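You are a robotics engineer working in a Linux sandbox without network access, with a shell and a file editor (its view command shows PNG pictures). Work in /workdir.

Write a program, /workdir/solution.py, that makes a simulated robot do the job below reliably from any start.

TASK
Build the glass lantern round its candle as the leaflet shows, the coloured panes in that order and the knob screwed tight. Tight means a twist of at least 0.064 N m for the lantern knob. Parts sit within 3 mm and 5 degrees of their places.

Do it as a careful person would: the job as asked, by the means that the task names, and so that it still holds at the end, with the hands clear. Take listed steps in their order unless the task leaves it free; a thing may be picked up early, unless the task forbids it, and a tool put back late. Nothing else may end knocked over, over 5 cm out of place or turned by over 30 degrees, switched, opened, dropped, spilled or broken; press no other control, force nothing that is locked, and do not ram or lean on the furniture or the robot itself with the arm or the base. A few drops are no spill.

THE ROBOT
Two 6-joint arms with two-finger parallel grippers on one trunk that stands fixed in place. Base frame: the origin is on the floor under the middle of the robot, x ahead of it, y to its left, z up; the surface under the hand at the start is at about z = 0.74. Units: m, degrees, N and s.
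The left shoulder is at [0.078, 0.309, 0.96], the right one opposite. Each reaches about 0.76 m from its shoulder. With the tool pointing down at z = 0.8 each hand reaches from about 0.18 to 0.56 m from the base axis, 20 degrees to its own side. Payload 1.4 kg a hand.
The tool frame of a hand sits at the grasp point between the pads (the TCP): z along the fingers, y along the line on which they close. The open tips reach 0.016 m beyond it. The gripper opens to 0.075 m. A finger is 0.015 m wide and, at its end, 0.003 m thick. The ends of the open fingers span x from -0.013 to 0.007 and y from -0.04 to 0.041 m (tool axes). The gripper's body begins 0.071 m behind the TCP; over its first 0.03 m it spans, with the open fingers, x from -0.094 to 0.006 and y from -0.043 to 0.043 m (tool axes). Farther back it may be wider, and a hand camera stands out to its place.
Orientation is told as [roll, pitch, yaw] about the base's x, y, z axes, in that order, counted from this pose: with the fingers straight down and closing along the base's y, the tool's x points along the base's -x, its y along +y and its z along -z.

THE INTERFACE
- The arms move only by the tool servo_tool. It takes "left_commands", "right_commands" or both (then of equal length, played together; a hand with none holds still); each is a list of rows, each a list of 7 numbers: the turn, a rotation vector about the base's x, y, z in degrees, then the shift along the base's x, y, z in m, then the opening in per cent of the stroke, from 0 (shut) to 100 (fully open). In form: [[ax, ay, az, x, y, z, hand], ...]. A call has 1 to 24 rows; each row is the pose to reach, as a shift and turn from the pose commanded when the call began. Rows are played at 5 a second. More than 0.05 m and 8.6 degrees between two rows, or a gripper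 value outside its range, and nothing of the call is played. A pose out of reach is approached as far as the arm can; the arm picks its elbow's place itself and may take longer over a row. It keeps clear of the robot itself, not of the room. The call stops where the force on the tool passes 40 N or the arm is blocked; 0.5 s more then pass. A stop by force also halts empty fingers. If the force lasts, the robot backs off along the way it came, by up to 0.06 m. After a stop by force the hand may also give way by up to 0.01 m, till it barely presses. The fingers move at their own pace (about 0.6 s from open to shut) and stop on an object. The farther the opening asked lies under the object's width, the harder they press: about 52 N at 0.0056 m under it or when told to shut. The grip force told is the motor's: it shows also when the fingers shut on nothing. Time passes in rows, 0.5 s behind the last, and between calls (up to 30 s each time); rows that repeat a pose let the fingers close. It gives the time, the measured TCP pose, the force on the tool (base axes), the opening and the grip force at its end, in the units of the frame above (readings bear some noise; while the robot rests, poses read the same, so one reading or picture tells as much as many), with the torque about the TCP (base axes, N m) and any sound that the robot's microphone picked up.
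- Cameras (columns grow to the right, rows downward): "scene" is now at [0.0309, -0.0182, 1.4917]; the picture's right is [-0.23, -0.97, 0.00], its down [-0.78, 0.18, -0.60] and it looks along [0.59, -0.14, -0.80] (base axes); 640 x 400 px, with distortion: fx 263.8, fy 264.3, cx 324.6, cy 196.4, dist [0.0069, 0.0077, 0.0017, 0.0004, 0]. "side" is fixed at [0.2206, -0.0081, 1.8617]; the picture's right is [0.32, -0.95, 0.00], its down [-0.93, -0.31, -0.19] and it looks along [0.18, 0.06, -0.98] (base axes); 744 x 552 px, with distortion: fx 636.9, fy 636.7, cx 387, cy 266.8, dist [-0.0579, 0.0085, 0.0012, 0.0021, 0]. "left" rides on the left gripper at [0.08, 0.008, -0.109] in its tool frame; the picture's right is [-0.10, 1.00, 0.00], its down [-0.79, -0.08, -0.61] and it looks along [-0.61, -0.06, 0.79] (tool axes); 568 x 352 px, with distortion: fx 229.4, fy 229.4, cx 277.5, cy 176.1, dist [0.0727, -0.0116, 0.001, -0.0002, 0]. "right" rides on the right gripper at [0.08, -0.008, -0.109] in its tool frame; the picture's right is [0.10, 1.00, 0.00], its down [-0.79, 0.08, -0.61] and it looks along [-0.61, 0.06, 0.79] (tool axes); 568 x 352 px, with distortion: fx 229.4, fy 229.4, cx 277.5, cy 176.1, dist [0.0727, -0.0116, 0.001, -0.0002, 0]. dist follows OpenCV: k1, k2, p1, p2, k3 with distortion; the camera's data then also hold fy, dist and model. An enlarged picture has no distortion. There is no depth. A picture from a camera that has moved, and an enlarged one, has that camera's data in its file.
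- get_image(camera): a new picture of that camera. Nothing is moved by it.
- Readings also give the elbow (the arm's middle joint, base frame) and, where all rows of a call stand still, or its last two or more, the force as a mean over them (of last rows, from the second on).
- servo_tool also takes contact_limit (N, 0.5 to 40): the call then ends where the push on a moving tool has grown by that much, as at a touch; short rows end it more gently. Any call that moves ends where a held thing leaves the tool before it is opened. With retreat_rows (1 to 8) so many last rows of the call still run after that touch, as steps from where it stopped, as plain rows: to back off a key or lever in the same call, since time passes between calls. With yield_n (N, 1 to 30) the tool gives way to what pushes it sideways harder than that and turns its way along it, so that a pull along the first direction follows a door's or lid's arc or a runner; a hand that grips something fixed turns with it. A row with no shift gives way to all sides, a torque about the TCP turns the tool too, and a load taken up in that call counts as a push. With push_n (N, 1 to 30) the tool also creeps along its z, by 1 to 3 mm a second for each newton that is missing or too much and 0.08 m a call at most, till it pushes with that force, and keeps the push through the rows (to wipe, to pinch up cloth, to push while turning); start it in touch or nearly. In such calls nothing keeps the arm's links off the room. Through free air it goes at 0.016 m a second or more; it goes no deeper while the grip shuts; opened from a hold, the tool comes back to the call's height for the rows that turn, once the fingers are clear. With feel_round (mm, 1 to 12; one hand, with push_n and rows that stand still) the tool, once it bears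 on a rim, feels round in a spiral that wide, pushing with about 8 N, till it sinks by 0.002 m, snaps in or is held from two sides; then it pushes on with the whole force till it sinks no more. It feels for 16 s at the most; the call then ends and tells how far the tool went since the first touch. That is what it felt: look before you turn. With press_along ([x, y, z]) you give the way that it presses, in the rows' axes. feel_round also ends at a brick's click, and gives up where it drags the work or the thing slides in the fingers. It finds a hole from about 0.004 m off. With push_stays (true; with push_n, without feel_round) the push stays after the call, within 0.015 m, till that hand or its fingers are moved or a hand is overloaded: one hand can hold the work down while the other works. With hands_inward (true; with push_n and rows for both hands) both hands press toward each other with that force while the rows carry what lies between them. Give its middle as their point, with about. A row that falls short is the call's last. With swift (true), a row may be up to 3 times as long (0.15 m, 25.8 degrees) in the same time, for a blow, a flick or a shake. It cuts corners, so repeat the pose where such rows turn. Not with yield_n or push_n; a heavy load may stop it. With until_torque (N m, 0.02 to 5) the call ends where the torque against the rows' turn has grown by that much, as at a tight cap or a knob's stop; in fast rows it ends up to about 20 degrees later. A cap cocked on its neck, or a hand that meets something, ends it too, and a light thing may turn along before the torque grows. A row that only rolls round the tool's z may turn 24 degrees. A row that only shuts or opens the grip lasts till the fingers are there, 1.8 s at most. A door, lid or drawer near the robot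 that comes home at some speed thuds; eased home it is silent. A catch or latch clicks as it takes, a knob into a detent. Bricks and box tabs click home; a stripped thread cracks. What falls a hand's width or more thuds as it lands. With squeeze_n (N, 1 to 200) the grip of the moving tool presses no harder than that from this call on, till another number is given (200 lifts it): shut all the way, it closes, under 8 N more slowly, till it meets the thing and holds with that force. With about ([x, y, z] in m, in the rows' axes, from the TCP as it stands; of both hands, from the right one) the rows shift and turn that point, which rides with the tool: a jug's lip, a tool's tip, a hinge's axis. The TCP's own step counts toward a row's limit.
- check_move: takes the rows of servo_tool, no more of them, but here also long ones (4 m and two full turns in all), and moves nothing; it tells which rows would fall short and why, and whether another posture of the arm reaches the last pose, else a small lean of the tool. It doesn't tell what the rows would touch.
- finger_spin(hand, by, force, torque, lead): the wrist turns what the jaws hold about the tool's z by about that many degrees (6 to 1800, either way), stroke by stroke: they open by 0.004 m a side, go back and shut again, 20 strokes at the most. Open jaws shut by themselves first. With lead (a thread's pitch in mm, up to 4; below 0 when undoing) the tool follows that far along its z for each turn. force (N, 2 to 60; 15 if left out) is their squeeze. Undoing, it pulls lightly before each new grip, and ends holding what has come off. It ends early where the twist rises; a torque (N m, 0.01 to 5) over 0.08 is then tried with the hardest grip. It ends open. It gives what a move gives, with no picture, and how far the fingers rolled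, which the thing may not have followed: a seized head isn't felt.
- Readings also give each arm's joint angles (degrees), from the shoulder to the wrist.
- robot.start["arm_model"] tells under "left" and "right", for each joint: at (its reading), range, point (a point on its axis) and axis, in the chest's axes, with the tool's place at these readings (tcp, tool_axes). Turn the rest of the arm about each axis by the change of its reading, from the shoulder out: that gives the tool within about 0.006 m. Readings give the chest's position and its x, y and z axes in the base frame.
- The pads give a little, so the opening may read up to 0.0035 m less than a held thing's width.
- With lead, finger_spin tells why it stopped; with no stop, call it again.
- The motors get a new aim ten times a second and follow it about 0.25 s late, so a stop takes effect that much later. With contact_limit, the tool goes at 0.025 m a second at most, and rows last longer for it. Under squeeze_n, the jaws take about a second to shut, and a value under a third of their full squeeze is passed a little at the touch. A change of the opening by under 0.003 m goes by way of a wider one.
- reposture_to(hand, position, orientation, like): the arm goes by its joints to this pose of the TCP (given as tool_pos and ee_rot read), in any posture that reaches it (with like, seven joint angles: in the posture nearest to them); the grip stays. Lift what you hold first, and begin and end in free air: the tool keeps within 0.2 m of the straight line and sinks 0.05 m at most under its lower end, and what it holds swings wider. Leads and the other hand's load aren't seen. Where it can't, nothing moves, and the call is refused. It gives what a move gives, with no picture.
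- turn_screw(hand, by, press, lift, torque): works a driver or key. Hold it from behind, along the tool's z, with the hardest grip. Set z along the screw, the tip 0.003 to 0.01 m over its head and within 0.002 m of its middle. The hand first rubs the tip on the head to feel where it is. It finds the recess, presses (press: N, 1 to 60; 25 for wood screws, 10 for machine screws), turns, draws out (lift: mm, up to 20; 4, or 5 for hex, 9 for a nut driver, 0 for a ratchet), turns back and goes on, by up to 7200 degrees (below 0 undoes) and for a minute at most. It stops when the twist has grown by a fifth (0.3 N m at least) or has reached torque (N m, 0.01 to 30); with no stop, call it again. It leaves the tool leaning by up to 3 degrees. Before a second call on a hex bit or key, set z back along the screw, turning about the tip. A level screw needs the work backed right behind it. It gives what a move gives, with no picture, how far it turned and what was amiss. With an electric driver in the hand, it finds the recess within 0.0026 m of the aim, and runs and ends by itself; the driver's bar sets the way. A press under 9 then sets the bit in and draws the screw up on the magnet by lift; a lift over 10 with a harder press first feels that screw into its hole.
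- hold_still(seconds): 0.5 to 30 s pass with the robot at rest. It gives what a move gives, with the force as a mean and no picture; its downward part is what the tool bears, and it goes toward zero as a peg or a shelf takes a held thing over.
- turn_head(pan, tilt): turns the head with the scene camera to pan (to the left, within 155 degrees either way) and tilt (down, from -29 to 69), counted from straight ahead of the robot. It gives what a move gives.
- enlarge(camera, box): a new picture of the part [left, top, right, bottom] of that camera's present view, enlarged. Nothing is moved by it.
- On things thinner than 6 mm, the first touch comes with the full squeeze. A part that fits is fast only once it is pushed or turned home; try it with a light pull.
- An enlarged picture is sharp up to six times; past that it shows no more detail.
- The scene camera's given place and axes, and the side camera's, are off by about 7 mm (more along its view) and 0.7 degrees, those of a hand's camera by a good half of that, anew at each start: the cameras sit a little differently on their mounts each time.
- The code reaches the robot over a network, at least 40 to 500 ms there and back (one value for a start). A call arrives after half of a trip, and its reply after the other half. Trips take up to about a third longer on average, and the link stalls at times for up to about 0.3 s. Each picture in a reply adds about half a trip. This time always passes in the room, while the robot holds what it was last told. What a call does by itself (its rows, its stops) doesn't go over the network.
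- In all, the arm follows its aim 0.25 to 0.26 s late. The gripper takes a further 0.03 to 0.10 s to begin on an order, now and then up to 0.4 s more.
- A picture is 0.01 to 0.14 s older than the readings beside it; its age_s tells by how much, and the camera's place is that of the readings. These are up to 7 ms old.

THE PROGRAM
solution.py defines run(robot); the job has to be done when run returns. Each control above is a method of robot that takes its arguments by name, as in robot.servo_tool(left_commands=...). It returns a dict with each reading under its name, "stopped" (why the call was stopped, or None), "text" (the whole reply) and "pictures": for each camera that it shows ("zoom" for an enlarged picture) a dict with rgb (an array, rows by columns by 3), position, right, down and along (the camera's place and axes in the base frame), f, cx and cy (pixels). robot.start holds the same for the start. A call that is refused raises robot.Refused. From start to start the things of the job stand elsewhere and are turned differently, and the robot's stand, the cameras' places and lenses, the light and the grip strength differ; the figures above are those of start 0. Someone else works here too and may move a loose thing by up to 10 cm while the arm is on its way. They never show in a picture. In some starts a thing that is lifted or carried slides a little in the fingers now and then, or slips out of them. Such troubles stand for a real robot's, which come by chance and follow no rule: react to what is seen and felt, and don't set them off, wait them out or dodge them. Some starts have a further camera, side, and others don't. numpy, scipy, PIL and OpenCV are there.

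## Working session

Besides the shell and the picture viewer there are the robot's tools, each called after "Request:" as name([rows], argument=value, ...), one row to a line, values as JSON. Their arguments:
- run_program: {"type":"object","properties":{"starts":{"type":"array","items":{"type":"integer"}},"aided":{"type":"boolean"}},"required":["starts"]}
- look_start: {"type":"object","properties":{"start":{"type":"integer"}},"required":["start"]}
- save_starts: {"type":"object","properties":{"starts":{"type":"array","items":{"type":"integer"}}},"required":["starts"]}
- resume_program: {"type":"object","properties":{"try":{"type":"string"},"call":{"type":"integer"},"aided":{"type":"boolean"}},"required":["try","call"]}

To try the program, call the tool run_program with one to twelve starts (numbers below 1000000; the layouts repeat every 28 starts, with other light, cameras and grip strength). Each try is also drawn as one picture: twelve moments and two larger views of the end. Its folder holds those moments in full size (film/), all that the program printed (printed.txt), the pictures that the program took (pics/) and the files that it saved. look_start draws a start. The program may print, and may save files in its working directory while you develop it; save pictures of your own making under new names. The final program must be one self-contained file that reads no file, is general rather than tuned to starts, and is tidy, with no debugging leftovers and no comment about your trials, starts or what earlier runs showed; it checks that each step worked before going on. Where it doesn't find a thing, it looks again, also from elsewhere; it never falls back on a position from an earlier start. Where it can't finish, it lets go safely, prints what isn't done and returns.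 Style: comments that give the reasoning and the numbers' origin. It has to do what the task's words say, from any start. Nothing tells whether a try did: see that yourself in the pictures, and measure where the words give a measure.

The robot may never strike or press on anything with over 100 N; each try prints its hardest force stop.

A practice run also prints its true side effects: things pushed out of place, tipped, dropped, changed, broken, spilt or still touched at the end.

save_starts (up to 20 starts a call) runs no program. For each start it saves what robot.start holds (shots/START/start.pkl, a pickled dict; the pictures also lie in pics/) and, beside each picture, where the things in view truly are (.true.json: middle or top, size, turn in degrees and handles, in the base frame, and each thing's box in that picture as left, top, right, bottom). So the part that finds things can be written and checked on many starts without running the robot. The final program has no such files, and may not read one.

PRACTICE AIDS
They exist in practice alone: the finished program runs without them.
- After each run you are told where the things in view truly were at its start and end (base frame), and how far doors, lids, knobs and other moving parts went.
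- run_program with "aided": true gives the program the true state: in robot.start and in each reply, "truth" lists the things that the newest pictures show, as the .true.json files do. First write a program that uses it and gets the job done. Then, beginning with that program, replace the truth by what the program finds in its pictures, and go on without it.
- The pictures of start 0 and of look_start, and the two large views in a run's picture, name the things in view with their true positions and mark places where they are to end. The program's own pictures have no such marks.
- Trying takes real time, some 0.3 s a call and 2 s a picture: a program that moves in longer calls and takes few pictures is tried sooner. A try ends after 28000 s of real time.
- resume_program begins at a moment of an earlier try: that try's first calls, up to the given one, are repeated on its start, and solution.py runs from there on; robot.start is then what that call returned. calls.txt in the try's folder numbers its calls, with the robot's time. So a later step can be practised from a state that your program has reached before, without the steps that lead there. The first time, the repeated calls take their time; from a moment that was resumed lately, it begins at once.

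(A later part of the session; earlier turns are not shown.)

Request:
run_program(starts=[3,5,7,9,10,11,13,15], aided=true)

```text
start 3: the program ran to its end; ended at 311 s after 193 calls; force stops 0; side effects: none; picture: runs/035_start3/film.png
truly, at the start (base frame, m): lantern base middle [0.4, -0.035, 0.753], turned -80.0 degrees; grooved post middle [0.309, 0.279, 0.824], turned -80.0 degrees; grooved post middle [0.319, 0.226, 0.824], turned -80.0 degrees; grooved post middle [0.329, 0.173, 0.824], turned -80.0 degrees; grooved post middle [0.338, 0.119, 0.824], turned -80.0 degrees; red glass pane middle [0.509, 0.188, 0.809], turned 38.0 degrees; yellow glass pane middle [0.46, 0.251, 0.809], turned 38.0 degrees; green glass pane middle [0.535, 0.155, 0.809], turned 38.0 degrees; blue glass pane middle [0.486, 0.218, 0.809], turned 38.0 degrees; brass candle cup middle [0.252, -0.06, 0.756], turned -13.0 degrees; cream pillar candle middle [0.257, 0.049, 0.778], turned -114.0 degrees; lantern roof middle [0.534, -0.22, 0.776], turned 92.0 degrees; lantern knob middle [0.401, -0.178, 0.754], turned -121.0 degrees; red centring cap middle [0.424, 0.65, 0.747], turned -90.0 degrees; post holder middle [0.324, 0.199, 0.752], turned -80.0 degrees; green centring cap middle [0.504, 0.65, 0.747], turned -90.0 degrees
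truly, at the end (base frame, m): lantern base middle [0.37, -0.007, 0.753], turned -85.0 degrees; grooved post middle [0.309, 0.279, 0.824], turned -80.0 degrees; grooved post middle [0.319, 0.226, 0.824], turned -80.0 degrees; grooved post middle [0.329, 0.173, 0.824], turned -80.0 degrees; grooved post middle [0.338, 0.119, 0.824], turned -80.0 degrees; red glass pane middle [0.509, 0.188, 0.809], turned 38.0 degrees; yellow glass pane middle [0.46, 0.251, 0.809], turned 38.0 degrees; green glass pane middle [0.535, 0.155, 0.809], turned 38.0 degrees; blue glass pane middle [0.486, 0.218, 0.809], turned 38.0 degrees; brass candle cup middle [0.369, -0.006, 0.766], turned 21.0 degrees; cream pillar candle middle [0.257, 0.049, 0.778], turned -114.0 degrees; lantern roof middle [0.534, -0.22, 0.776], turned 92.0 degrees; lantern knob middle [0.329, -0.237, 0.754], turned -89.0 degrees; post holder middle [0.324, 0.199, 0.752], turned -80.0 degrees; pane holder middle [0.498, 0.203, 0.754], turned -52.0 degrees; purple votive candle middle [0.274, -0.64, 0.774], turned -90.0 degrees
At the cup: the right arm TEST DROP.
At the cup: the knob is not where it was.
At the cup: the right arm TEST DROP.
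At the cup: the right arm TEST DROP.
At the cup: the right arm TEST DROP.
CRASH .py", line 2242, in persist
    self.fit_part(part)
    ~~~~~~~~~~~~~^^^^^^
  File "solution.py", line 2444, in fp_
    if not any(DROPS.values()): raise SystemError('test done at '+part.name)
                                ^^^^^^^^^^^^^^^^^^^^^^^^^^^^^^^^^^^^^^^^^^^^
SystemError: test done at cup

start 5: the program ran to its end; ended at 391 s after 285 calls; force stops 0; side effects: none; picture: runs/035_start5/film.png
truly, at the start (base frame, m): lantern base middle [0.419, -0.072, 0.753], turned -166.0 degrees; grooved post middle [0.343, 0.259, 0.824], turned -105.0 degrees; grooved post middle [0.329, 0.207, 0.824], turned -105.0 degrees; grooved post middle [0.315, 0.155, 0.824], turned -105.0 degrees; grooved post middle [0.301, 0.103, 0.824], turned -105.0 degrees; red glass pane middle [0.475, 0.12, 0.809], turned -15.0 degrees; yellow glass pane middle [0.495, 0.197, 0.809], turned -15.0 degrees; green glass pane middle [0.464, 0.079, 0.809], turned -15.0 degrees; blue glass pane middle [0.485, 0.156, 0.809], turned -15.0 degrees; brass candle cup middle [0.264, -0.23, 0.756], turned 85.0 degrees; cream pillar candle middle [0.407, -0.257, 0.778], turned -24.0 degrees; lantern roof middle [0.537, -0.308, 0.776], turned -11.0 degrees; lantern knob middle [0.34, -0.281, 0.754], turned 9.0 degrees; red centring cap middle [0.424, 0.6, 0.747], turned -90.0 degrees; post holder middle [0.322, 0.181, 0.752], turned -105.0 degrees; green centring cap middle [0.504, 0.6, 0.747], turned -90.0 degrees
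truly, at the end (base frame, m): lantern base middle [0.419, -0.072, 0.753], turned -166.0 degrees; grooved post middle [0.343, 0.259, 0.824], turned -105.0 degrees; grooved post middle [0.329, 0.207, 0.824], turned -105.0 degrees; grooved post middle [0.315, 0.155, 0.824], turned -105.0 degrees; grooved post middle [0.301, 0.103, 0.824], turned -105.0 degrees; red glass pane middle [0.475, 0.12, 0.809], turned -15.0 degrees; yellow glass pane middle [0.495, 0.197, 0.809], turned -15.0 degrees; green glass pane middle [0.464, 0.079, 0.809], turned -15.0 degrees; blue glass pane middle [0.485, 0.156, 0.809], turned -15.0 degrees; brass candle cup middle [0.264, -0.23, 0.756], turned 85.0 degrees; cream pillar candle middle [0.407, -0.257, 0.778], turned -24.0 degrees; lantern roof middle [0.537, -0.308, 0.776], turned -11.0 degrees; lantern knob middle [0.343, -0.14, 0.754], turned -118.0 degrees; pink face cloth middle [0.33, -0.539, 0.757], its own corners [[0.324, -0.448, 0.743], [0.291, -0.563, 0.743], [0.4, -0.567, 0.753], [0.422, -0.451, 0.743]], 42% lying open; purple votive candle middle [0.274, -0.69, 0.774], turned -90.0 degrees; purple votive candle middle [0.274, -0.765, 0.774], turned -90.0 degrees
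At the cup: the right arm TEST DROP.
At the cup: the right arm TEST DROP.
At the cup: TEST still fallen.
At the cup: TEST still fallen.
At the cup: TEST still fallen.
At the cup: TEST still fallen.
At the cup: TEST still fallen.
At the cup: TEST still fallen.
At the cup: TEST still fallen.
At the cup: TEST still fallen.
Giving up: the cup could not be fitted.
Not fitted: cup, candle, post 1, post 2, post 3, post 4, blue pane, green pane, yellow pane, red pane, roof, knob.

start 7: the program ran to its end; ended at 428 s after 243 calls; force stops 0; side effects: none; picture: runs/035_start7/film.png
truly, at the start (base frame, m): lantern base middle [0.523, 0.053, 0.753], turned -84.0 degrees; grooved post middle [0.351, 0.323, 0.824], turned -88.0 degrees; grooved post middle [0.353, 0.269, 0.824], turned -88.0 degrees; grooved post middle [0.355, 0.215, 0.824], turned -88.0 degrees; grooved post middle [0.357, 0.161, 0.824], turned -88.0 degrees; red glass pane middle [0.566, 0.243, 0.809], turned 11.0 degrees; yellow glass pane middle [0.551, 0.321, 0.809], turned 11.0 degrees; green glass pane middle [0.574, 0.201, 0.809], turned 11.0 degrees; blue glass pane middle [0.559, 0.28, 0.809], turned 11.0 degrees; brass candle cup middle [0.35, -0.034, 0.756], turned -161.0 degrees; cream pillar candle middle [0.286, -0.236, 0.778], turned -172.0 degrees; lantern roof middle [0.51, -0.187, 0.776], turned 179.0 degrees; lantern knob middle [0.375, -0.185, 0.754], turned 139.0 degrees; post holder middle [0.354, 0.242, 0.752], turned -88.0 degrees; pane holder middle [0.562, 0.261, 0.754], turned -79.0 degrees; leaflet middle [0.739, -0.075, 0.873], turned -89.0 degrees
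truly, at the end (base frame, m): lantern base middle [0.443, 0.052, 0.753], turned -79.0 degrees; grooved post middle [0.351, 0.323, 0.824], turned -88.0 degrees; grooved post middle [0.353, 0.269, 0.824], turned -88.0 degrees; grooved post middle [0.355, 0.215, 0.824], turned -88.0 degrees; grooved post middle [0.357, 0.161, 0.824], turned -88.0 degrees; red glass pane middle [0.566, 0.243, 0.809], turned 11.0 degrees; yellow glass pane middle [0.551, 0.321, 0.809], turned 11.0 degrees; green glass pane middle [0.574, 0.201, 0.809], turned 11.0 degrees; blue glass pane middle [0.559, 0.28, 0.809], turned 11.0 degrees; brass candle cup middle [0.442, 0.052, 0.766], turned 168.0 degrees; cream pillar candle middle [0.286, -0.236, 0.778], turned -172.0 degrees; lantern roof middle [0.51, -0.187, 0.776], turned 179.0 degrees; lantern knob middle [0.341, -0.207, 0.754], turned 162.0 degrees; post holder middle [0.354, 0.242, 0.752], turned -88.0 degrees; pane holder middle [0.562, 0.261, 0.754], turned -79.0 degrees; leaflet middle [0.739, -0.075, 0.873], turned -89.0 degrees
At the cup: the right arm TEST DROP.
At the cup: the right arm TEST DROP.
At the cup: the right arm TEST DROP.
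At the cup: the right arm TEST DROP.
CRASH .py", line 2242, in persist
    self.fit_part(part)
    ~~~~~~~~~~~~~^^^^^^
  File "solution.py", line 2444, in fp_
    if not any(DROPS.values()): raise SystemError('test done at '+part.name)
                                ^^^^^^^^^^^^^^^^^^^^^^^^^^^^^^^^^^^^^^^^^^^^
SystemError: test done at cup

start 9: the program ran to its end; ended at 360 s after 238 calls; force stops 1, the hardest at 40 N; side effects: none; picture: runs/035_start9/film.png
truly, at the start (base frame, m): lantern base middle [0.539, -0.095, 0.753], turned 155.0 degrees; grooved post middle [0.31, 0.174, 0.824], turned -79.0 degrees; grooved post middle [0.32, 0.121, 0.824], turned -79.0 degrees; grooved post middle [0.33, 0.067, 0.824], turned -79.0 degrees; grooved post middle [0.339, 0.014, 0.824], turned -79.0 degrees; red glass pane middle [0.499, 0.133, 0.809], turned 31.0 degrees; yellow glass pane middle [0.458, 0.201, 0.809], turned 31.0 degrees; green glass pane middle [0.52, 0.097, 0.809], turned 31.0 degrees; blue glass pane middle [0.479, 0.165, 0.809], turned 31.0 degrees; brass candle cup middle [0.377, -0.102, 0.756], turned -173.0 degrees; cream pillar candle middle [0.302, -0.373, 0.778], turned -60.0 degrees; lantern roof middle [0.524, -0.361, 0.776], turned -102.0 degrees; lantern knob middle [0.326, -0.213, 0.754], turned 81.0 degrees; red centring cap middle [0.474, 0.55, 0.747], turned -90.0 degrees; post holder middle [0.325, 0.094, 0.752], turned -79.0 degrees; blue centring cap middle [0.474, 0.635, 0.747], turned -90.0 degrees
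truly, at the end (base frame, m): lantern base middle [0.352, -0.104, 0.753], turned -177.0 degrees; grooved post middle [0.31, 0.174, 0.824], turned -79.0 degrees; grooved post middle [0.32, 0.121, 0.824], turned -79.0 degrees; grooved post middle [0.33, 0.067, 0.824], turned -79.0 degrees; grooved post middle [0.339, 0.014, 0.824], turned -79.0 degrees; red glass pane middle [0.499, 0.133, 0.809], turned 31.0 degrees; yellow glass pane middle [0.458, 0.201, 0.809], turned 31.0 degrees; green glass pane middle [0.52, 0.097, 0.809], turned 31.0 degrees; blue glass pane middle [0.479, 0.165, 0.809], turned 31.0 degrees; brass candle cup middle [0.352, -0.104, 0.766], turned -160.0 degrees; cream pillar candle middle [0.302, -0.373, 0.778], turned -60.0 degrees; lantern roof middle [0.524, -0.361, 0.776], turned -102.0 degrees; lantern knob middle [0.399, -0.245, 0.754], turned 84.0 degrees; post holder middle [0.325, 0.094, 0.752], turned -79.0 degrees; pane holder middle [0.489, 0.149, 0.754], turned -59.0 degrees; red centring cap middle [0.474, 0.55, 0.747], turned -90.0 degrees
At the cup: the right arm TEST DROP.
At the cup: the right arm TEST DROP.
At the cup: the right arm TEST DROP.
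At the cup: the right arm TEST DROP.
At the cup: the right arm stopped in row 7 (right hand): the force on the tool passed its limit at 40 N (the readings are from after the stop); the commanded pose is now the measured one.
CRASH .py", line 2242, in persist
    self.fit_part(part)
    ~~~~~~~~~~~~~^^^^^^
  File "solution.py", line 2444, in fp_
    if not any(DROPS.values()): raise SystemError('test done at '+part.name)
                                ^^^^^^^^^^^^^^^^^^^^^^^^^^^^^^^^^^^^^^^^^^^^
SystemError: test done at cup

start 10: the program ran to its end; ended at 900 s after 534 calls; force stops 0; side effects: none; picture: runs/035_start10/film.png
truly, at the start (base frame, m): lantern base middle [0.546, 0.054, 0.753], turned 63.0 degrees; grooved post middle [0.389, 0.251, 0.824], turned -94.0 degrees; grooved post middle [0.385, 0.198, 0.824], turned -94.0 degrees; grooved post middle [0.381, 0.144, 0.824], turned -94.0 degrees; grooved post middle [0.377, 0.09, 0.824], turned -94.0 degrees; red glass pane middle [0.614, 0.26, 0.809], turned -18.0 degrees; yellow glass pane middle [0.638, 0.335, 0.809], turned -18.0 degrees; green glass pane middle [0.601, 0.22, 0.809], turned -18.0 degrees; blue glass pane middle [0.625, 0.296, 0.809], turned -18.0 degrees; brass candle cup middle [0.376, -0.214, 0.756], turned -29.0 degrees; cream pillar candle middle [0.403, 0.006, 0.778], turned -107.0 degrees; lantern roof middle [0.532, -0.16, 0.776], turned 67.0 degrees; lantern knob middle [0.343, -0.079, 0.754], turned 144.0 degrees; post holder middle [0.383, 0.171, 0.752], turned -94.0 degrees; red centring cap middle [0.524, 0.7, 0.747], turned -90.0 degrees
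truly, at the end (base frame, m): lantern base middle [0.519, 0.089, 0.753], turned 110.0 degrees; grooved post middle [0.389, 0.252, 0.824], turned -94.0 degrees; grooved post middle [0.385, 0.198, 0.824], turned -94.0 degrees; grooved post middle [0.381, 0.144, 0.824], turned -94.0 degrees; grooved post middle [0.377, 0.09, 0.824], turned -94.0 degrees; red glass pane middle [0.614, 0.26, 0.809], turned -18.0 degrees; yellow glass pane middle [0.638, 0.335, 0.809], turned -18.0 degrees; green glass pane middle [0.601, 0.22, 0.809], turned -18.0 degrees; blue glass pane middle [0.625, 0.296, 0.809], turned -18.0 degrees; brass candle cup middle [0.52, 0.088, 0.766], turned -54.0 degrees; cream pillar candle middle [0.521, 0.088, 0.793], turned 6.0 degrees; lantern roof middle [0.532, -0.16, 0.776], turned 67.0 degrees; lantern knob middle [0.343, -0.079, 0.754], turned 144.0 degrees; post holder middle [0.383, 0.171, 0.752], turned -94.0 degrees; pane holder middle [0.62, 0.278, 0.754], turned -108.0 degrees; leaflet middle [0.825, 0.155, 0.873], turned -90.0 degrees
At the cup: the base is not where it was.
At the candle: the left arm TEST DROP.
At the candle: the left arm TEST DROP.
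At the candle: neither hand can take the candle to its place.
At the candle: the candle is not where it was.
At the candle: the left arm TEST DROP.
CRASH ", line 2242, in persist
    self.fit_part(part)
    ~~~~~~~~~~~~~^^^^^^
  File "solution.py", line 2444, in fp_
    if not any(DROPS.values()): raise SystemError('test done at '+part.name)
                                ^^^^^^^^^^^^^^^^^^^^^^^^^^^^^^^^^^^^^^^^^^^^
SystemError: test done at candle

start 11: the program ran to its end; ended at 782 s after 475 calls; force stops 0; side effects: none; picture: runs/035_start11/film.png
truly, at the start (base frame, m): lantern base middle [0.509, -0.104, 0.753], turned -36.0 degrees; grooved post middle [0.315, 0.199, 0.824], turned -81.0 degrees; grooved post middle [0.324, 0.146, 0.824], turned -81.0 degrees; grooved post middle [0.332, 0.093, 0.824], turned -81.0 degrees; grooved post middle [0.341, 0.039, 0.824], turned -81.0 degrees; red glass pane middle [0.538, 0.108, 0.809], turned -24.0 degrees; yellow glass pane middle [0.571, 0.18, 0.809], turned -24.0 degrees; green glass pane middle [0.521, 0.069, 0.809], turned -24.0 degrees; blue glass pane middle [0.554, 0.142, 0.809], turned -24.0 degrees; brass candle cup middle [0.342, -0.316, 0.756], turned -34.0 degrees; cream pillar candle middle [0.344, -0.092, 0.778], turned 48.0 degrees; lantern roof middle [0.5, -0.328, 0.776], turned -66.0 degrees; lantern knob middle [0.344, -0.193, 0.754], turned -34.0 degrees; red centring cap middle [0.474, 0.6, 0.747], turned -90.0 degrees; post holder middle [0.328, 0.119, 0.752], turned -81.0 degrees; blue centring cap middle [0.474, 0.685, 0.747], turned -90.0 degrees
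truly, at the end (base frame, m): lantern base middle [0.347, -0.088, 0.753], turned -13.0 degrees; grooved post middle [0.306, -0.022, 0.826], turned -103.0 degrees; grooved post middle [0.281, -0.129, 0.826], turned 168.0 degrees; grooved post middle [0.413, -0.046, 0.826], turned -103.0 degrees; grooved post middle [0.388, -0.154, 0.826], turned -103.0 degrees; red glass pane middle [0.538, 0.108, 0.809], turned -24.0 degrees; yellow glass pane middle [0.571, 0.18, 0.809], turned -24.0 degrees; green glass pane middle [0.521, 0.069, 0.809], turned -24.0 degrees; blue glass pane middle [0.335, -0.142, 0.827], turned -13.0 degrees; brass candle cup middle [0.346, -0.088, 0.766], turned -3.0 degrees; cream pillar candle middle [0.347, -0.088, 0.793], turned 50.0 degrees; lantern roof middle [0.5, -0.328, 0.776], turned -66.0 degrees; lantern knob middle [0.344, -0.193, 0.754], turned -34.0 degrees; post holder middle [0.326, 0.12, 0.752], turned -81.0 degrees; pink face cloth middle [0.38, -0.539, 0.757], its own corners [[0.374, -0.448, 0.743], [0.341, -0.563, 0.743], [0.45, -0.567, 0.753], [0.472, -0.451, 0.743]], 42% lying open; pane holder middle [0.546, 0.125, 0.754], turned -114.0 degrees
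At the post 4: TEST.
At the post 4: TEST.
At the blue pane: TEST.
At the blue pane: TEST.
CRASH line 2242, in persist
    self.fit_part(part)
    ~~~~~~~~~~~~~^^^^^^
  File "solution.py", line 2444, in fp_
    if not any(DROPS.values()): raise SystemError('test done at '+part.name)
                                ^^^^^^^^^^^^^^^^^^^^^^^^^^^^^^^^^^^^^^^^^^^^
SystemError: test done at blue pane

start 13: the program ran to its end; ended at 498 s after 287 calls; force stops 0; side effects: none; picture: runs/035_start13/film.png
truly, at the start (base frame, m): lantern base middle [0.503, 0.103, 0.753], turned -77.0 degrees; grooved post middle [0.37, 0.299, 0.824], turned -94.0 degrees; grooved post middle [0.367, 0.245, 0.824], turned -94.0 degrees; grooved post middle [0.363, 0.192, 0.824], turned -94.0 degrees; grooved post middle [0.359, 0.138, 0.824], turned -94.0 degrees; red glass pane middle [0.576, 0.288, 0.809], turned 9.0 degrees; yellow glass pane middle [0.563, 0.366, 0.809], turned 9.0 degrees; green glass pane middle [0.583, 0.246, 0.809], turned 9.0 degrees; blue glass pane middle [0.57, 0.325, 0.809], turned 9.0 degrees; brass candle cup middle [0.29, 0.205, 0.756], turned 2.0 degrees; cream pillar candle middle [0.304, -0.147, 0.778], turned -98.0 degrees; lantern roof middle [0.478, -0.085, 0.776], turned -2.0 degrees; lantern knob middle [0.359, -0.007, 0.754], turned -46.0 degrees; post holder middle [0.365, 0.219, 0.752], turned -94.0 degrees; pane holder middle [0.573, 0.306, 0.754], turned -81.0 degrees; pink face cloth middle [0.38, -0.388, 0.757], its own corners [[0.374, -0.298, 0.743], [0.342, -0.413, 0.743], [0.45, -0.417, 0.753], [0.472, -0.301, 0.743]], 42% lying open
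truly, at the end (base frame, m): lantern base middle [0.496, 0.103, 0.753], turned -66.0 degrees; grooved post middle [0.37, 0.299, 0.824], turned -94.0 degrees; grooved post middle [0.367, 0.245, 0.824], turned -94.0 degrees; grooved post middle [0.363, 0.192, 0.824], turned -93.0 degrees; grooved post middle [0.359, 0.138, 0.824], turned -92.0 degrees; red glass pane middle [0.576, 0.288, 0.809], turned 9.0 degrees; yellow glass pane middle [0.563, 0.366, 0.809], turned 9.0 degrees; green glass pane middle [0.583, 0.246, 0.809], turned 9.0 degrees; blue glass pane middle [0.57, 0.325, 0.809], turned 9.0 degrees; brass candle cup middle [0.497, 0.103, 0.766], turned 35.0 degrees; cream pillar candle middle [0.496, 0.103, 0.793], turned -86.0 degrees; lantern roof middle [0.478, -0.085, 0.776], turned -2.0 degrees; lantern knob middle [0.359, -0.007, 0.754], turned -46.0 degrees; purple votive candle middle [0.324, -0.54, 0.774], turned -90.0 degrees; purple votive candle middle [0.324, -0.615, 0.774], turned -90.0 degrees; pink face cloth middle [0.38, -0.388, 0.757], its own corners [[0.374, -0.298, 0.743], [0.342, -0.413, 0.743], [0.45, -0.417, 0.753], [0.472, -0.301, 0.743]], 42% lying open
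At the post 3: the post 3 is not where it was.
At the post 3: the post 3 is not where it was.
At the post 3: the post 3 is not where it was.
At the post 3: the post 3 is not where it was.
At the post 3: the post 3 is not where it was.
At the post 3: the post 3 is not where it was.
At the post 3: the post 3 is not where it was.
At the post 3: the post 3 is not where it was.
At the post 3: the post 3 is not where it was.
At the post 3: the post 3 is not where it was.
Giving up: the post 3 could not be fitted.
Not fitted: post 3, post 1, post 4, post 2, blue pane, green pane, yellow pane, red pane, roof, knob.

start 15: the program ran to its end; ended at 448 s after 278 calls; force stops 0; side effects: none; picture: runs/035_start15/film.png
truly, at the start (base frame, m): lantern base middle [0.47, 0.117, 0.753], turned -120.0 degrees; grooved post middle [0.309, 0.41, 0.824], turned -87.0 degrees; grooved post middle [0.312, 0.356, 0.824], turned -87.0 degrees; grooved post middle [0.314, 0.302, 0.824], turned -87.0 degrees; grooved post middle [0.317, 0.248, 0.824], turned -87.0 degrees; red glass pane middle [0.48, 0.318, 0.809], turned 2.0 degrees; yellow glass pane middle [0.477, 0.398, 0.809], turned 2.0 degrees; green glass pane middle [0.481, 0.276, 0.809], turned 2.0 degrees; blue glass pane middle [0.478, 0.356, 0.809], turned 2.0 degrees; brass candle cup middle [0.254, 0.019, 0.756], turned 176.0 degrees; cream pillar candle middle [0.303, 0.098, 0.778], turned 68.0 degrees; lantern roof middle [0.489, -0.103, 0.776], turned 105.0 degrees; lantern knob middle [0.309, -0.06, 0.754], turned 54.0 degrees; post holder middle [0.313, 0.329, 0.752], turned -87.0 degrees; pane holder middle [0.479, 0.337, 0.754], turned -88.0 degrees; pink face cloth middle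 [0.33, -0.389, 0.757], its own corners [[0.324, -0.298, 0.743], [0.292, -0.413, 0.743], [0.4, -0.417, 0.753], [0.422, -0.301, 0.743]], 42% lying open
truly, at the end (base frame, m): lantern base middle [0.406, 0.14, 0.753], turned -81.0 degrees; grooved post middle [0.309, 0.41, 0.824], turned -87.0 degrees; grooved post middle [0.312, 0.356, 0.824], turned -87.0 degrees; grooved post middle [0.314, 0.302, 0.824], turned -87.0 degrees; grooved post middle [0.317, 0.248, 0.824], turned -87.0 degrees; red glass pane middle [0.48, 0.318, 0.809], turned 2.0 degrees; yellow glass pane middle [0.477, 0.398, 0.809], turned 2.0 degrees; green glass pane middle [0.481, 0.276, 0.809], turned 2.0 degrees; blue glass pane middle [0.478, 0.356, 0.809], turned 2.0 degrees; brass candle cup middle [0.405, 0.139, 0.766], turned -125.0 degrees; cream pillar candle middle [0.406, 0.139, 0.793], turned -156.0 degrees; lantern roof middle [0.489, -0.103, 0.776], turned 105.0 degrees; lantern knob middle [0.309, -0.06, 0.754], turned 54.0 degrees; post holder middle [0.313, 0.329, 0.752], turned -87.0 degrees; pane holder middle [0.479, 0.337, 0.754], turned -88.0 degrees; purple votive candle middle [0.274, -0.54, 0.774], turned -90.0 degrees
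At the cup: the base is not where it was.
At the cup: the left arm TEST DROP.
At the candle: the left arm TEST DROP.
At the candle: the left arm TEST DROP.
CRASH ", line 2242, in persist
    self.fit_part(part)
    ~~~~~~~~~~~~~^^^^^^
  File "solution.py", line 2444, in fp_
    if not any(DROPS.values()): raise SystemError('test done at '+part.name)
                                ^^^^^^^^^^^^^^^^^^^^^^^^^^^^^^^^^^^^^^^^^^^^
SystemError: test done at candle
```

```bash
cd /workdir; rm -rf /tmp/src_035; cp -r src /tmp/src_035; L=runs/035_start13/log.txt; grep -B6 "TROUBLE" $L | head -24| cut -c1-220; for s in 10 15; do grep -m1 -B7 "TROUBLE" runs/035_start$s/log.txt | cut -c1-200; done; grep -B14 -A3 "TROUBLE.*force" runs/035_start9/log.txt | cut -c1-200
```

```text
141 t239   look scene knob:0.67/133[-0.0 -0.0 0.0 | -0.0 -0.0 0.0]
141 t239 > take left post 3 ease 0.79 tilt 40 pad [  0.   0. 112.] q [   4.   18.   25.  -35.  -40. -100.]
142 t245   move l [356 273 924] err [0.6 0.2 4.6] dq [ 0.05 -0.67 -0.3   0.3  -0.06  0.29] w38.4 F [0.1, 0.1, 0.2] Tz 0.03
143 t245   look left post_3:1.00/92[-0.0 -0.2 -0.1 | -1.6 1.3 -0.2]
144 t248   move l [354 260 864] err [0.5 2.3 0.6] dq [ 0.4  -0.12 -0.03  0.1   0.09 -0.21] w38.4 F [-0.3, 0.2, 0.0] Tz -0.02
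145 t248   look left post_3:None
145 t248 TROUBLE in fit_part post 3 : the post 3 is not where it was
--
155 t263   look scene base:0.99/150[0.0 -0.0 0.0 | 0.0 0.0 -0.0] pane_holder:0.95/64[0.0 0.0 -0.0 | -0.0 -0.0 0.0] post_holder:0.97/70[0.0 -0.0 -0.0 | -0.0 0.0 0.0] roof:0.97/376[-0.0 -0.0 -0.0 | -0.0 0.0 0.0] knob:0.53/
155 t263 > take left post 3 ease 0.77 tilt 40 pad [  0.   0. 112.] q [   4.   18.   24.  -34.  -40. -101.]
157 t271   move l [357 276 922] err [0.9 3.8 3.4] dq [ 0.47 -0.78 -0.04 -0.1   0.44  0.39] w38.4 F [-0.5, 1.3, 0.6] Tz 0.02
158 t271   look left post_3:1.00/83[-0.1 -0.2 0.2 | -0.3 1.4 -0.1]
159 t274   move l [354 260 865] err [0.8 0.9 1.4] dq [ 0.12  0.12 -0.52  0.68  0.11 -0.66] w38.4 F [-0.1, -1.3, 0.4] Tz 0.0
160 t274   look left post_3:None
160 t274 TROUBLE in fit_part post 3 : the post 3 is not where it was
--
170 t289   look scene base:0.99/150[0.0 -0.0 0.0 | 0.0 0.0 -0.0] pane_holder:0.95/64[0.0 0.0 -0.0 | -0.0 -0.0 0.0] post_holder:0.97/70[0.0 -0.0 -0.0 | -0.0 0.0 0.0] roof:0.96/376[-0.0 -0.0 -0.0 | -0.0 0.0 0.0] knob:0.53/
170 t289 > take left post 3 ease 0.78 tilt 40 pad [  0.   0. 112.] q [   4.   18.   24.  -34.  -40. -101.]
172 t297   move l [357 275 921] err [0.8 2.9 2.3] dq [ 0.27 -0.58 -0.03 -0.11  0.51  0.06] w38.4 F [0.8, 0.1, -0.4] Tz -0.01
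173 t297   look left post_3:1.00/83[-0.1 -0.1 -0.2 | -0.9 0.9 0.1]
174 t300   move l [354 260 865] err [0.4 1.7 1.3] dq [ 0.22 -0.36  0.07 -0.01  0.2  -0.16] w38.4 F [0.1, 0.5, 0.2] Tz -0.04
175 t300   look left post_3:None
175 t300 TROUBLE in fit_part post 3 : the post 3 is not where it was
--
38 t54 CHECKPOINT fit_part cup
39 t54   look scene base:1.00/158[0.0 0.0 0.0 | 0.0 0.1 -0.0] pane_holder:1.00/56[-0.0 -0.0 -0.0 | 0.1 -0.1 -0.0] post_holder:0.99/68[0.0 -0.0 0.0 | 0.1 -0.0 0.1] cup:0.98/126[0.0 -0.0 -0.0 | 0.1 0.1 
39 t54 CHECKPOINT make_room
39 t54 > shift_base
39 t54 > take right base ease 0.78 tilt 35 pad [-50.   0.  24.] q [ 39.  57. -17. -73.  13.  19.]
41 t69   move r [503  54 829] err [ 3.6 -2.8  5.5] dq [-0.44 -0.44 -0.41  0.58 -0.19 -0.33] w69.8 F [-1.6, -0.8, 0.8] Tz -0.03
42 t69   look right base:0.09/232[-0.0 -0.0 -0.4 | 0.7 -0.5 -0.2]
42 t69 TROUBLE in shift_base : the base is not where it was
42 t64 CHECKPOINT make_room
42 t64 > shift_base
42 t64 > take left base ease 1.00 tilt 15 pad [-50.   0.  24.] q [-24.  41.   9. -51.  14.  84.]
44 t75   move l [428 132 833] err [3.2 0.7 4.9] dq [ 0.48 -0.67 -0.12 -0.13 -0.46 -0.26] w70.0 F [0.4, 0.5, 1.4] Tz -0.01
45 t75   look left base:1.00/294[0.3 -0.1 0.1 | -0.5 1.1 0.4]
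46 t78   move l [427 134 783] err [ 0.6 -3.  13.5] dq [-0.15 -1.66 -0.73  2.03 -0.46  0.1 ] w70.0 F [0.3, -0.8, 9.3] Tz 0.02
47 t78   look left base:0.07/302[0.0 0.1 -0.0 | -0.9 -0.3 -0.7]
47 t78 TROUBLE in shift_base : the base is not where it was
182 t273   look right base:1.00/278[1.4 0.2 0.2 | -0.1 0.7 -0.4]
183 t276   pursue r [ 314 -107  778] err [-0.  -9.1  0.1] [-1.3 -0.4 -0.5] F [5.1, -3.4, -1.8] [-0.02, -0.04, -0.06]
184 t276   look right base:1.00/268[1.6 0.7 -0.6 | -0.1 -0.3 -1.4]
185 t278   pursue r [ 302 -100  778] err [-7.7 -6.9 -1. ] [-1.2  1.2 -1. ] F [3.7, -4.8, -3.0] [-0.03, 0.0, -0.14]
186 t278   look right base:1.00/268[1.5 -1.0 0.2 | 0.3 0.6 1.1]
187 t280   pursue r [ 303 -100  778] err [-7.  -6.7 -0.6] [-1.3  1.6 -1. ] F [2.1, -5.5, -0.5] [0.07, -0.11, -0.34]
188 t280   look right base:1.00/267[1.6 -1.5 0.2 | 0.5 0.7 1.3]
189 t283   pursue r [304 -99 779] err [-7.  -6.3 -0.1] [-1.1  1.3 -0.8] F [0.1, -6.3, 0.9] [0.1, -0.34, -0.39]
190 t283   look right base:1.00/263[1.4 -1.2 0.0 | 0.5 0.5 0.4]
191 t285   pursue r [304 -98 780] err [-6.7 -5.9 -0. ] [-1.7  1.3 -0.4] F [-0.8, -6.7, 3.9] [0.11, -0.34, -0.29]
192 t285   look right base:1.00/252[2.0 -1.3 -0.4 | 0.5 0.1 0.2]
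193 t287   pursue r [305 -97 781] err [-6.7 -5.6 -0.1] [-1.3  1.2 -0.5] F [-2.7, -7.9, 4.7] [0.05, -0.49, -0.4]
194 t287   look right base:1.00/247[1.7 -1.2 -0.3 | 0.5 -0.0 0.3]
195 t289    ROBOT servo_tool stopped in row 7 (right hand): the force on the tool passed its limit at 40 N (the readings are from after the stop); the commanded pose is now the measured one right join
195 t289 TROUBLE in shift_base : the right arm stopped in row 7 (right hand): the force on the tool passed its limit at 40 N (the readings are from after the stop); the commanded pose is now the measu
195 t289 CHECKPOINT recover
196 t290   move r [302 -84 783] err [ 2.4  2.7 -0.3] dq [-0.    0.03 -0.02 -0.79  0.11  0.27] w0.1 F [0.7, -1.4, -0.2] Tz 0.01
198 t294   move r [302 -85 836] err [-0.   1.  -6.7] dq [ 0.11  0.77  0.68 -1.58  0.06 -0.09] w18.1 F [-0.1, 0.9, -1.0] Tz 0.0
```

```bash
cd /workdir; for s in 5 3 7 9 10; do echo == $s; L=runs/035_start$s/log.txt; grep -E "TROUBLE|> take|identify.*fallen|> move" $L | sed -n '/TEST DROP/,$p' | sed "s/array//g;s/'//g" | cut -c1-190 | head -14; done;  grep -B5 "TROUBLE.*knob is not where it was" runs/035_start3/log.txt | cut -c1-200
```

```text
== 5
47 t78 TROUBLE in put_down right knob : the right arm TEST DROP
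76 t88   identify scene knob 0.5 fallen [0.77/138, 0.75/134, 0.71/167, 0.69/157] True [ 296. -168.  750.] [0.08 0.01 1.  ] [([ 309., -171.,  754.])]
78 t104   identify right knob 0.63 fallen [0.88/144, 0.70/174, 0.67/179, 0.68/158] True [ 295. -167.  754.] [-0.  0.  1.] [([ 309., -171.,  754.])]
79 t112 > take right knob ease 1.00 tilt 15 pad [-0.  0. 16.] q [ 26.  20.  49. -80.   9.  35.]
88 t132 TROUBLE in put_down right knob : the right arm TEST DROP
118 t144   identify scene knob 0.5 fallen [0.95/170, 0.95/170, 0.95/167, 0.95/167] True [ 330. -138.  753.] [-0.3  -0.18 -0.94] [([ 343., -140.,  754.])]
120 t160   identify right knob 0.63 fallen [0.98/182, 0.98/181, 0.76/157, 0.73/139] True [ 329. -136.  754.] [-0.3  -0.17 -0.94] [([ 343., -140.,  754.])]
141 t169   identify scene knob 0.5 fallen [0.96/169, 0.95/169, 0.95/169, 0.95/167] True [ 330. -138.  752.] [-0.31 -0.18 -0.93] [([ 343., -140.,  754.])]
143 t191   identify right knob 0.63 fallen [0.98/187, 0.98/186, 0.98/185, 0.77/146] True [ 329. -137.  754.] [-0.3  -0.18 -0.94] [([ 343., -140.,  754.])]
164 t198   identify scene knob 0.5 fallen [0.96/169, 0.95/170, 0.95/169, 0.95/168] True [ 330. -138.  753.] [-0.3  -0.18 -0.93] [([ 343., -140.,  754.])]
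166 t221   identify right knob 0.63 fallen [0.98/185, 0.98/185, 0.98/184, 0.97/184] True [ 327. -137.  755.] [-0.31 -0.18 -0.94] [([ 343., -140.,  754.])]
187 t229   identify scene knob 0.5 fallen [0.95/170, 0.95/168, 0.95/168, 0.94/170] True [ 330. -138.  752.] [-0.3  -0.18 -0.94] [([ 343., -140.,  754.])]
189 t252   identify right knob 0.63 fallen [1.00/182, 0.99/182, 0.99/182, 0.99/182] True [ 329. -138.  756.] [-0.3  -0.18 -0.94] [([ 343., -140.,  754.])]
210 t260   identify scene knob 0.5 fallen [0.95/170, 0.95/170, 0.95/169, 0.95/168] True [ 330. -138.  752.] [-0.3  -0.18 -0.94] [([ 343., -140.,  754.])]
== 3
46 t78 TROUBLE in put_down right knob : the right arm TEST DROP
55 t86 > take right knob ease 1.00 tilt 15 pad [ 0.  0. 16.] q [ 19.  24.  42. -80.  -1.  -6.]
70 t109 > take right knob ease 1.00 tilt 15 pad [ 0. -0. 16.] q [  6.  18.  51. -82.   7.  27.]
83 t139 TROUBLE in put_down right knob : the right arm TEST DROP
97 t148 > take right knob ease 0.94 tilt 20 pad [ 0.  0. 16.] q [ 14.  16.  55. -86.  12.  37.]
106 t168 TROUBLE in put_down right knob : the right arm TEST DROP
115 t177 > take right knob ease 1.00 tilt 15 pad [ 0.  0. 16.] q [ 18.  34.  24. -72.   1.   2.]
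125 t198 TROUBLE in put_down right knob : the right arm TEST DROP
137 t208 > take left base ease 1.00 tilt 15 pad [50. -0. 24.] q [-39.  63. -32. -42. -11. -40.]
156 t251 > take left cup ease 0.88 tilt 0 pad [ 0.  0. 24.] q [-62.  52. -11. -41.  -1. -13.]
== 7
46 t90 TROUBLE in put_down right knob : the right arm TEST DROP
62 t103 > take right knob ease 1.00 tilt 15 pad [ 0.  0. 16.] q [ 28.  30.  33. -77.  -2.  -7.]
71 t127 TROUBLE in put_down right knob : the right arm TEST DROP
85 t138 > take right knob ease 1.00 tilt 15 pad [ 0.  0. 16.] q [  7.  36.  22. -72.   5.  19.]
97 t169 TROUBLE in put_down right knob : the right arm TEST DROP
126 t182   identify scene knob 0.5 fallen [0.85/151, 0.81/151, 0.67/190, 0.68/168] True [ 412. -135.  751.] [-0.32 -0.94  0.07] [([ 410., -140.,  753.])]
128 t203   identify right knob 0.63 fallen [0.82/176, 0.63/192, 0.62/207, 0.63/172] True [ 413. -135.  754.] [-0.32 -0.94  0.07] [([ 410., -140.,  753.])]
129 t211 > move knob
129 t211 > take right knob ease 0.35 tilt 45 pad [ 0.68 -0.18 16.71] q [ 13.  35.  33. -93.  33.  51.]
148 t252 > take right knob ease 1.00 tilt 15 pad [ 0.  0. 16.] q [ 26.  25.  41. -72.  13.  61.]
162 t287 TROUBLE in put_down right knob : the right arm TEST DROP
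174 t297 > take left base ease 0.96 tilt 30 pad [  0. -50.  24.] q [-36.  62. -29. -56.  19.  37.]
205 t359 > take left cup ease 0.89 tilt 5 pad [ 0.  0. 24.] q [-47.  54. -15. -42.   3.  41.]
== 9
47 t77 TROUBLE in put_down right knob : the right arm TEST DROP
60 t86 > take right knob ease 1.00 tilt 15 pad [ 0.  0. 16.] q [ -2.  27.  39. -79.  -2.  -7.]
69 t105 TROUBLE in put_down right knob : the right arm TEST DROP
84 t114 > take right knob ease 1.00 tilt 15 pad [ 0.  0. 16.] q [ 14.  22.  46. -82.  -0.  -2.]
93 t133 TROUBLE in put_down right knob : the right arm TEST DROP
102 t141 > take right knob ease 1.00 tilt 15 pad [ 0.  0. 16.] q [ -1.  27.  38. -79.  -2.  -7.]
111 t160 TROUBLE in put_down right knob : the right arm TEST DROP
121 t168 > move cup
121 t168 > take right cup ease 1.10 tilt 10 pad [ 0.  0. 24.] q [ 32.  36.  18. -63.   0.  -0.]
141 t216 > take right base ease 1.00 tilt 15 pad [-50.   0.  24.] q [ 27.  55. -18. -49.  10.  37.]
195 t289 TROUBLE in shift_base : the right arm stopped in row 7 (right hand): the force on the tool passed its limit at 40 N (the readings are from after the stop); the commanded pose is now
209 t305 > take right cup ease 0.89 tilt 0 pad [ 0.  0. 24.] q [  2.  27.  35. -61.   0.  -1.]
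== 10
170 t291 TROUBLE in enter left candle : the left arm TEST DROP
199 t302   identify scene candle 0.5 fallen [1.00/114, 1.00/112, 0.98/113, 1.00/92] True [547.  27. 785.] [-0.95  0.31  0.07] [([519.,  88., 766.]), ([551.,  27., 785.]), ([ 374., -590.,  77
201 t318   identify right candle 0.63 fallen [0.95/132, 0.93/135, 0.82/133, 0.69/129] True [555.  25. 786.] [ 0.94 -0.34 -0.01] [([519.,  88., 766.]), ([551.,  27., 785.])]
203 t327 > move candle
203 t327 > take right candle ease 1.02 tilt 105 pad [ 0.  -0.  38.5] q [ 29.  56. -15. -72.   8. -56.]
221 t362 > move candle
221 t362 > take left candle ease 0.70 tilt 55 pad [ 0.  0. 48.] q [-38.  74. -40. -39. -34. 100.]
242 t405 > take left candle ease 0.96 tilt 40 pad [ 0. -0. 48.] q [-56.  52.  -8. -83.  -3.  -3.]
252 t425 TROUBLE in enter left candle : the left arm TEST DROP
281 t436   identify scene candle 0.5 fallen [0.97/117, 0.97/117, 0.96/116, 0.86/118] True [588. -35. 756.] [0.47 0.88 0.02] [([519.,  88., 766.]), ([581., -32., 759.]), ([ 374., -590.,  774.
284 t454   identify right candle 0.63 fallen [0.98/145, 0.88/136, 0.87/131, 0.85/130] True [582. -43. 759.] [-0.45 -0.89  0.05] [([519.,  88., 766.]), ([581., -32., 759.])]
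287 t465 > take right candle ease -0.01 tilt 35 pad [ 0. -0. 48.] q [  21.   72.   22. -173.    7. -100.]
287 t465 TROUBLE in fit_part candle : neither hand can take the candle to its place
307 t465   identify scene candle 0.5 fallen [0.98/118, 0.97/116, 0.87/116, 0.84/116] True [588. -34. 756.] [0.47 0.88 0.02] [([519.,  88., 766.]), ([581., -32., 759.]), ([ 374., -590.,  774.
```

```bash
cd /workdir; wc -l src/*; cat dev/build.sh
```

```text
    29 src/00_head.py
   171 src/10_geometry.py
   251 src/20_shapes.py
    96 src/30_belief.py
   208 src/40_vision.py
   230 src/50_arm.py
   376 src/60_scene.py
   178 src/70_kit.py
   250 src/80_plan.py
   486 src/90_job.py
  2275 total
#!/bin/bash
# build.sh [final] | [extra files...]
cd /workdir
if [ "$1" = final ]; then cat src/*.py > solution.py; else cat src/*.py dev/wrap.py "$@" > solution.py; fi
python3 -c "import ast;ast.parse(open('solution.py').read())" && wc -l solution.py
```

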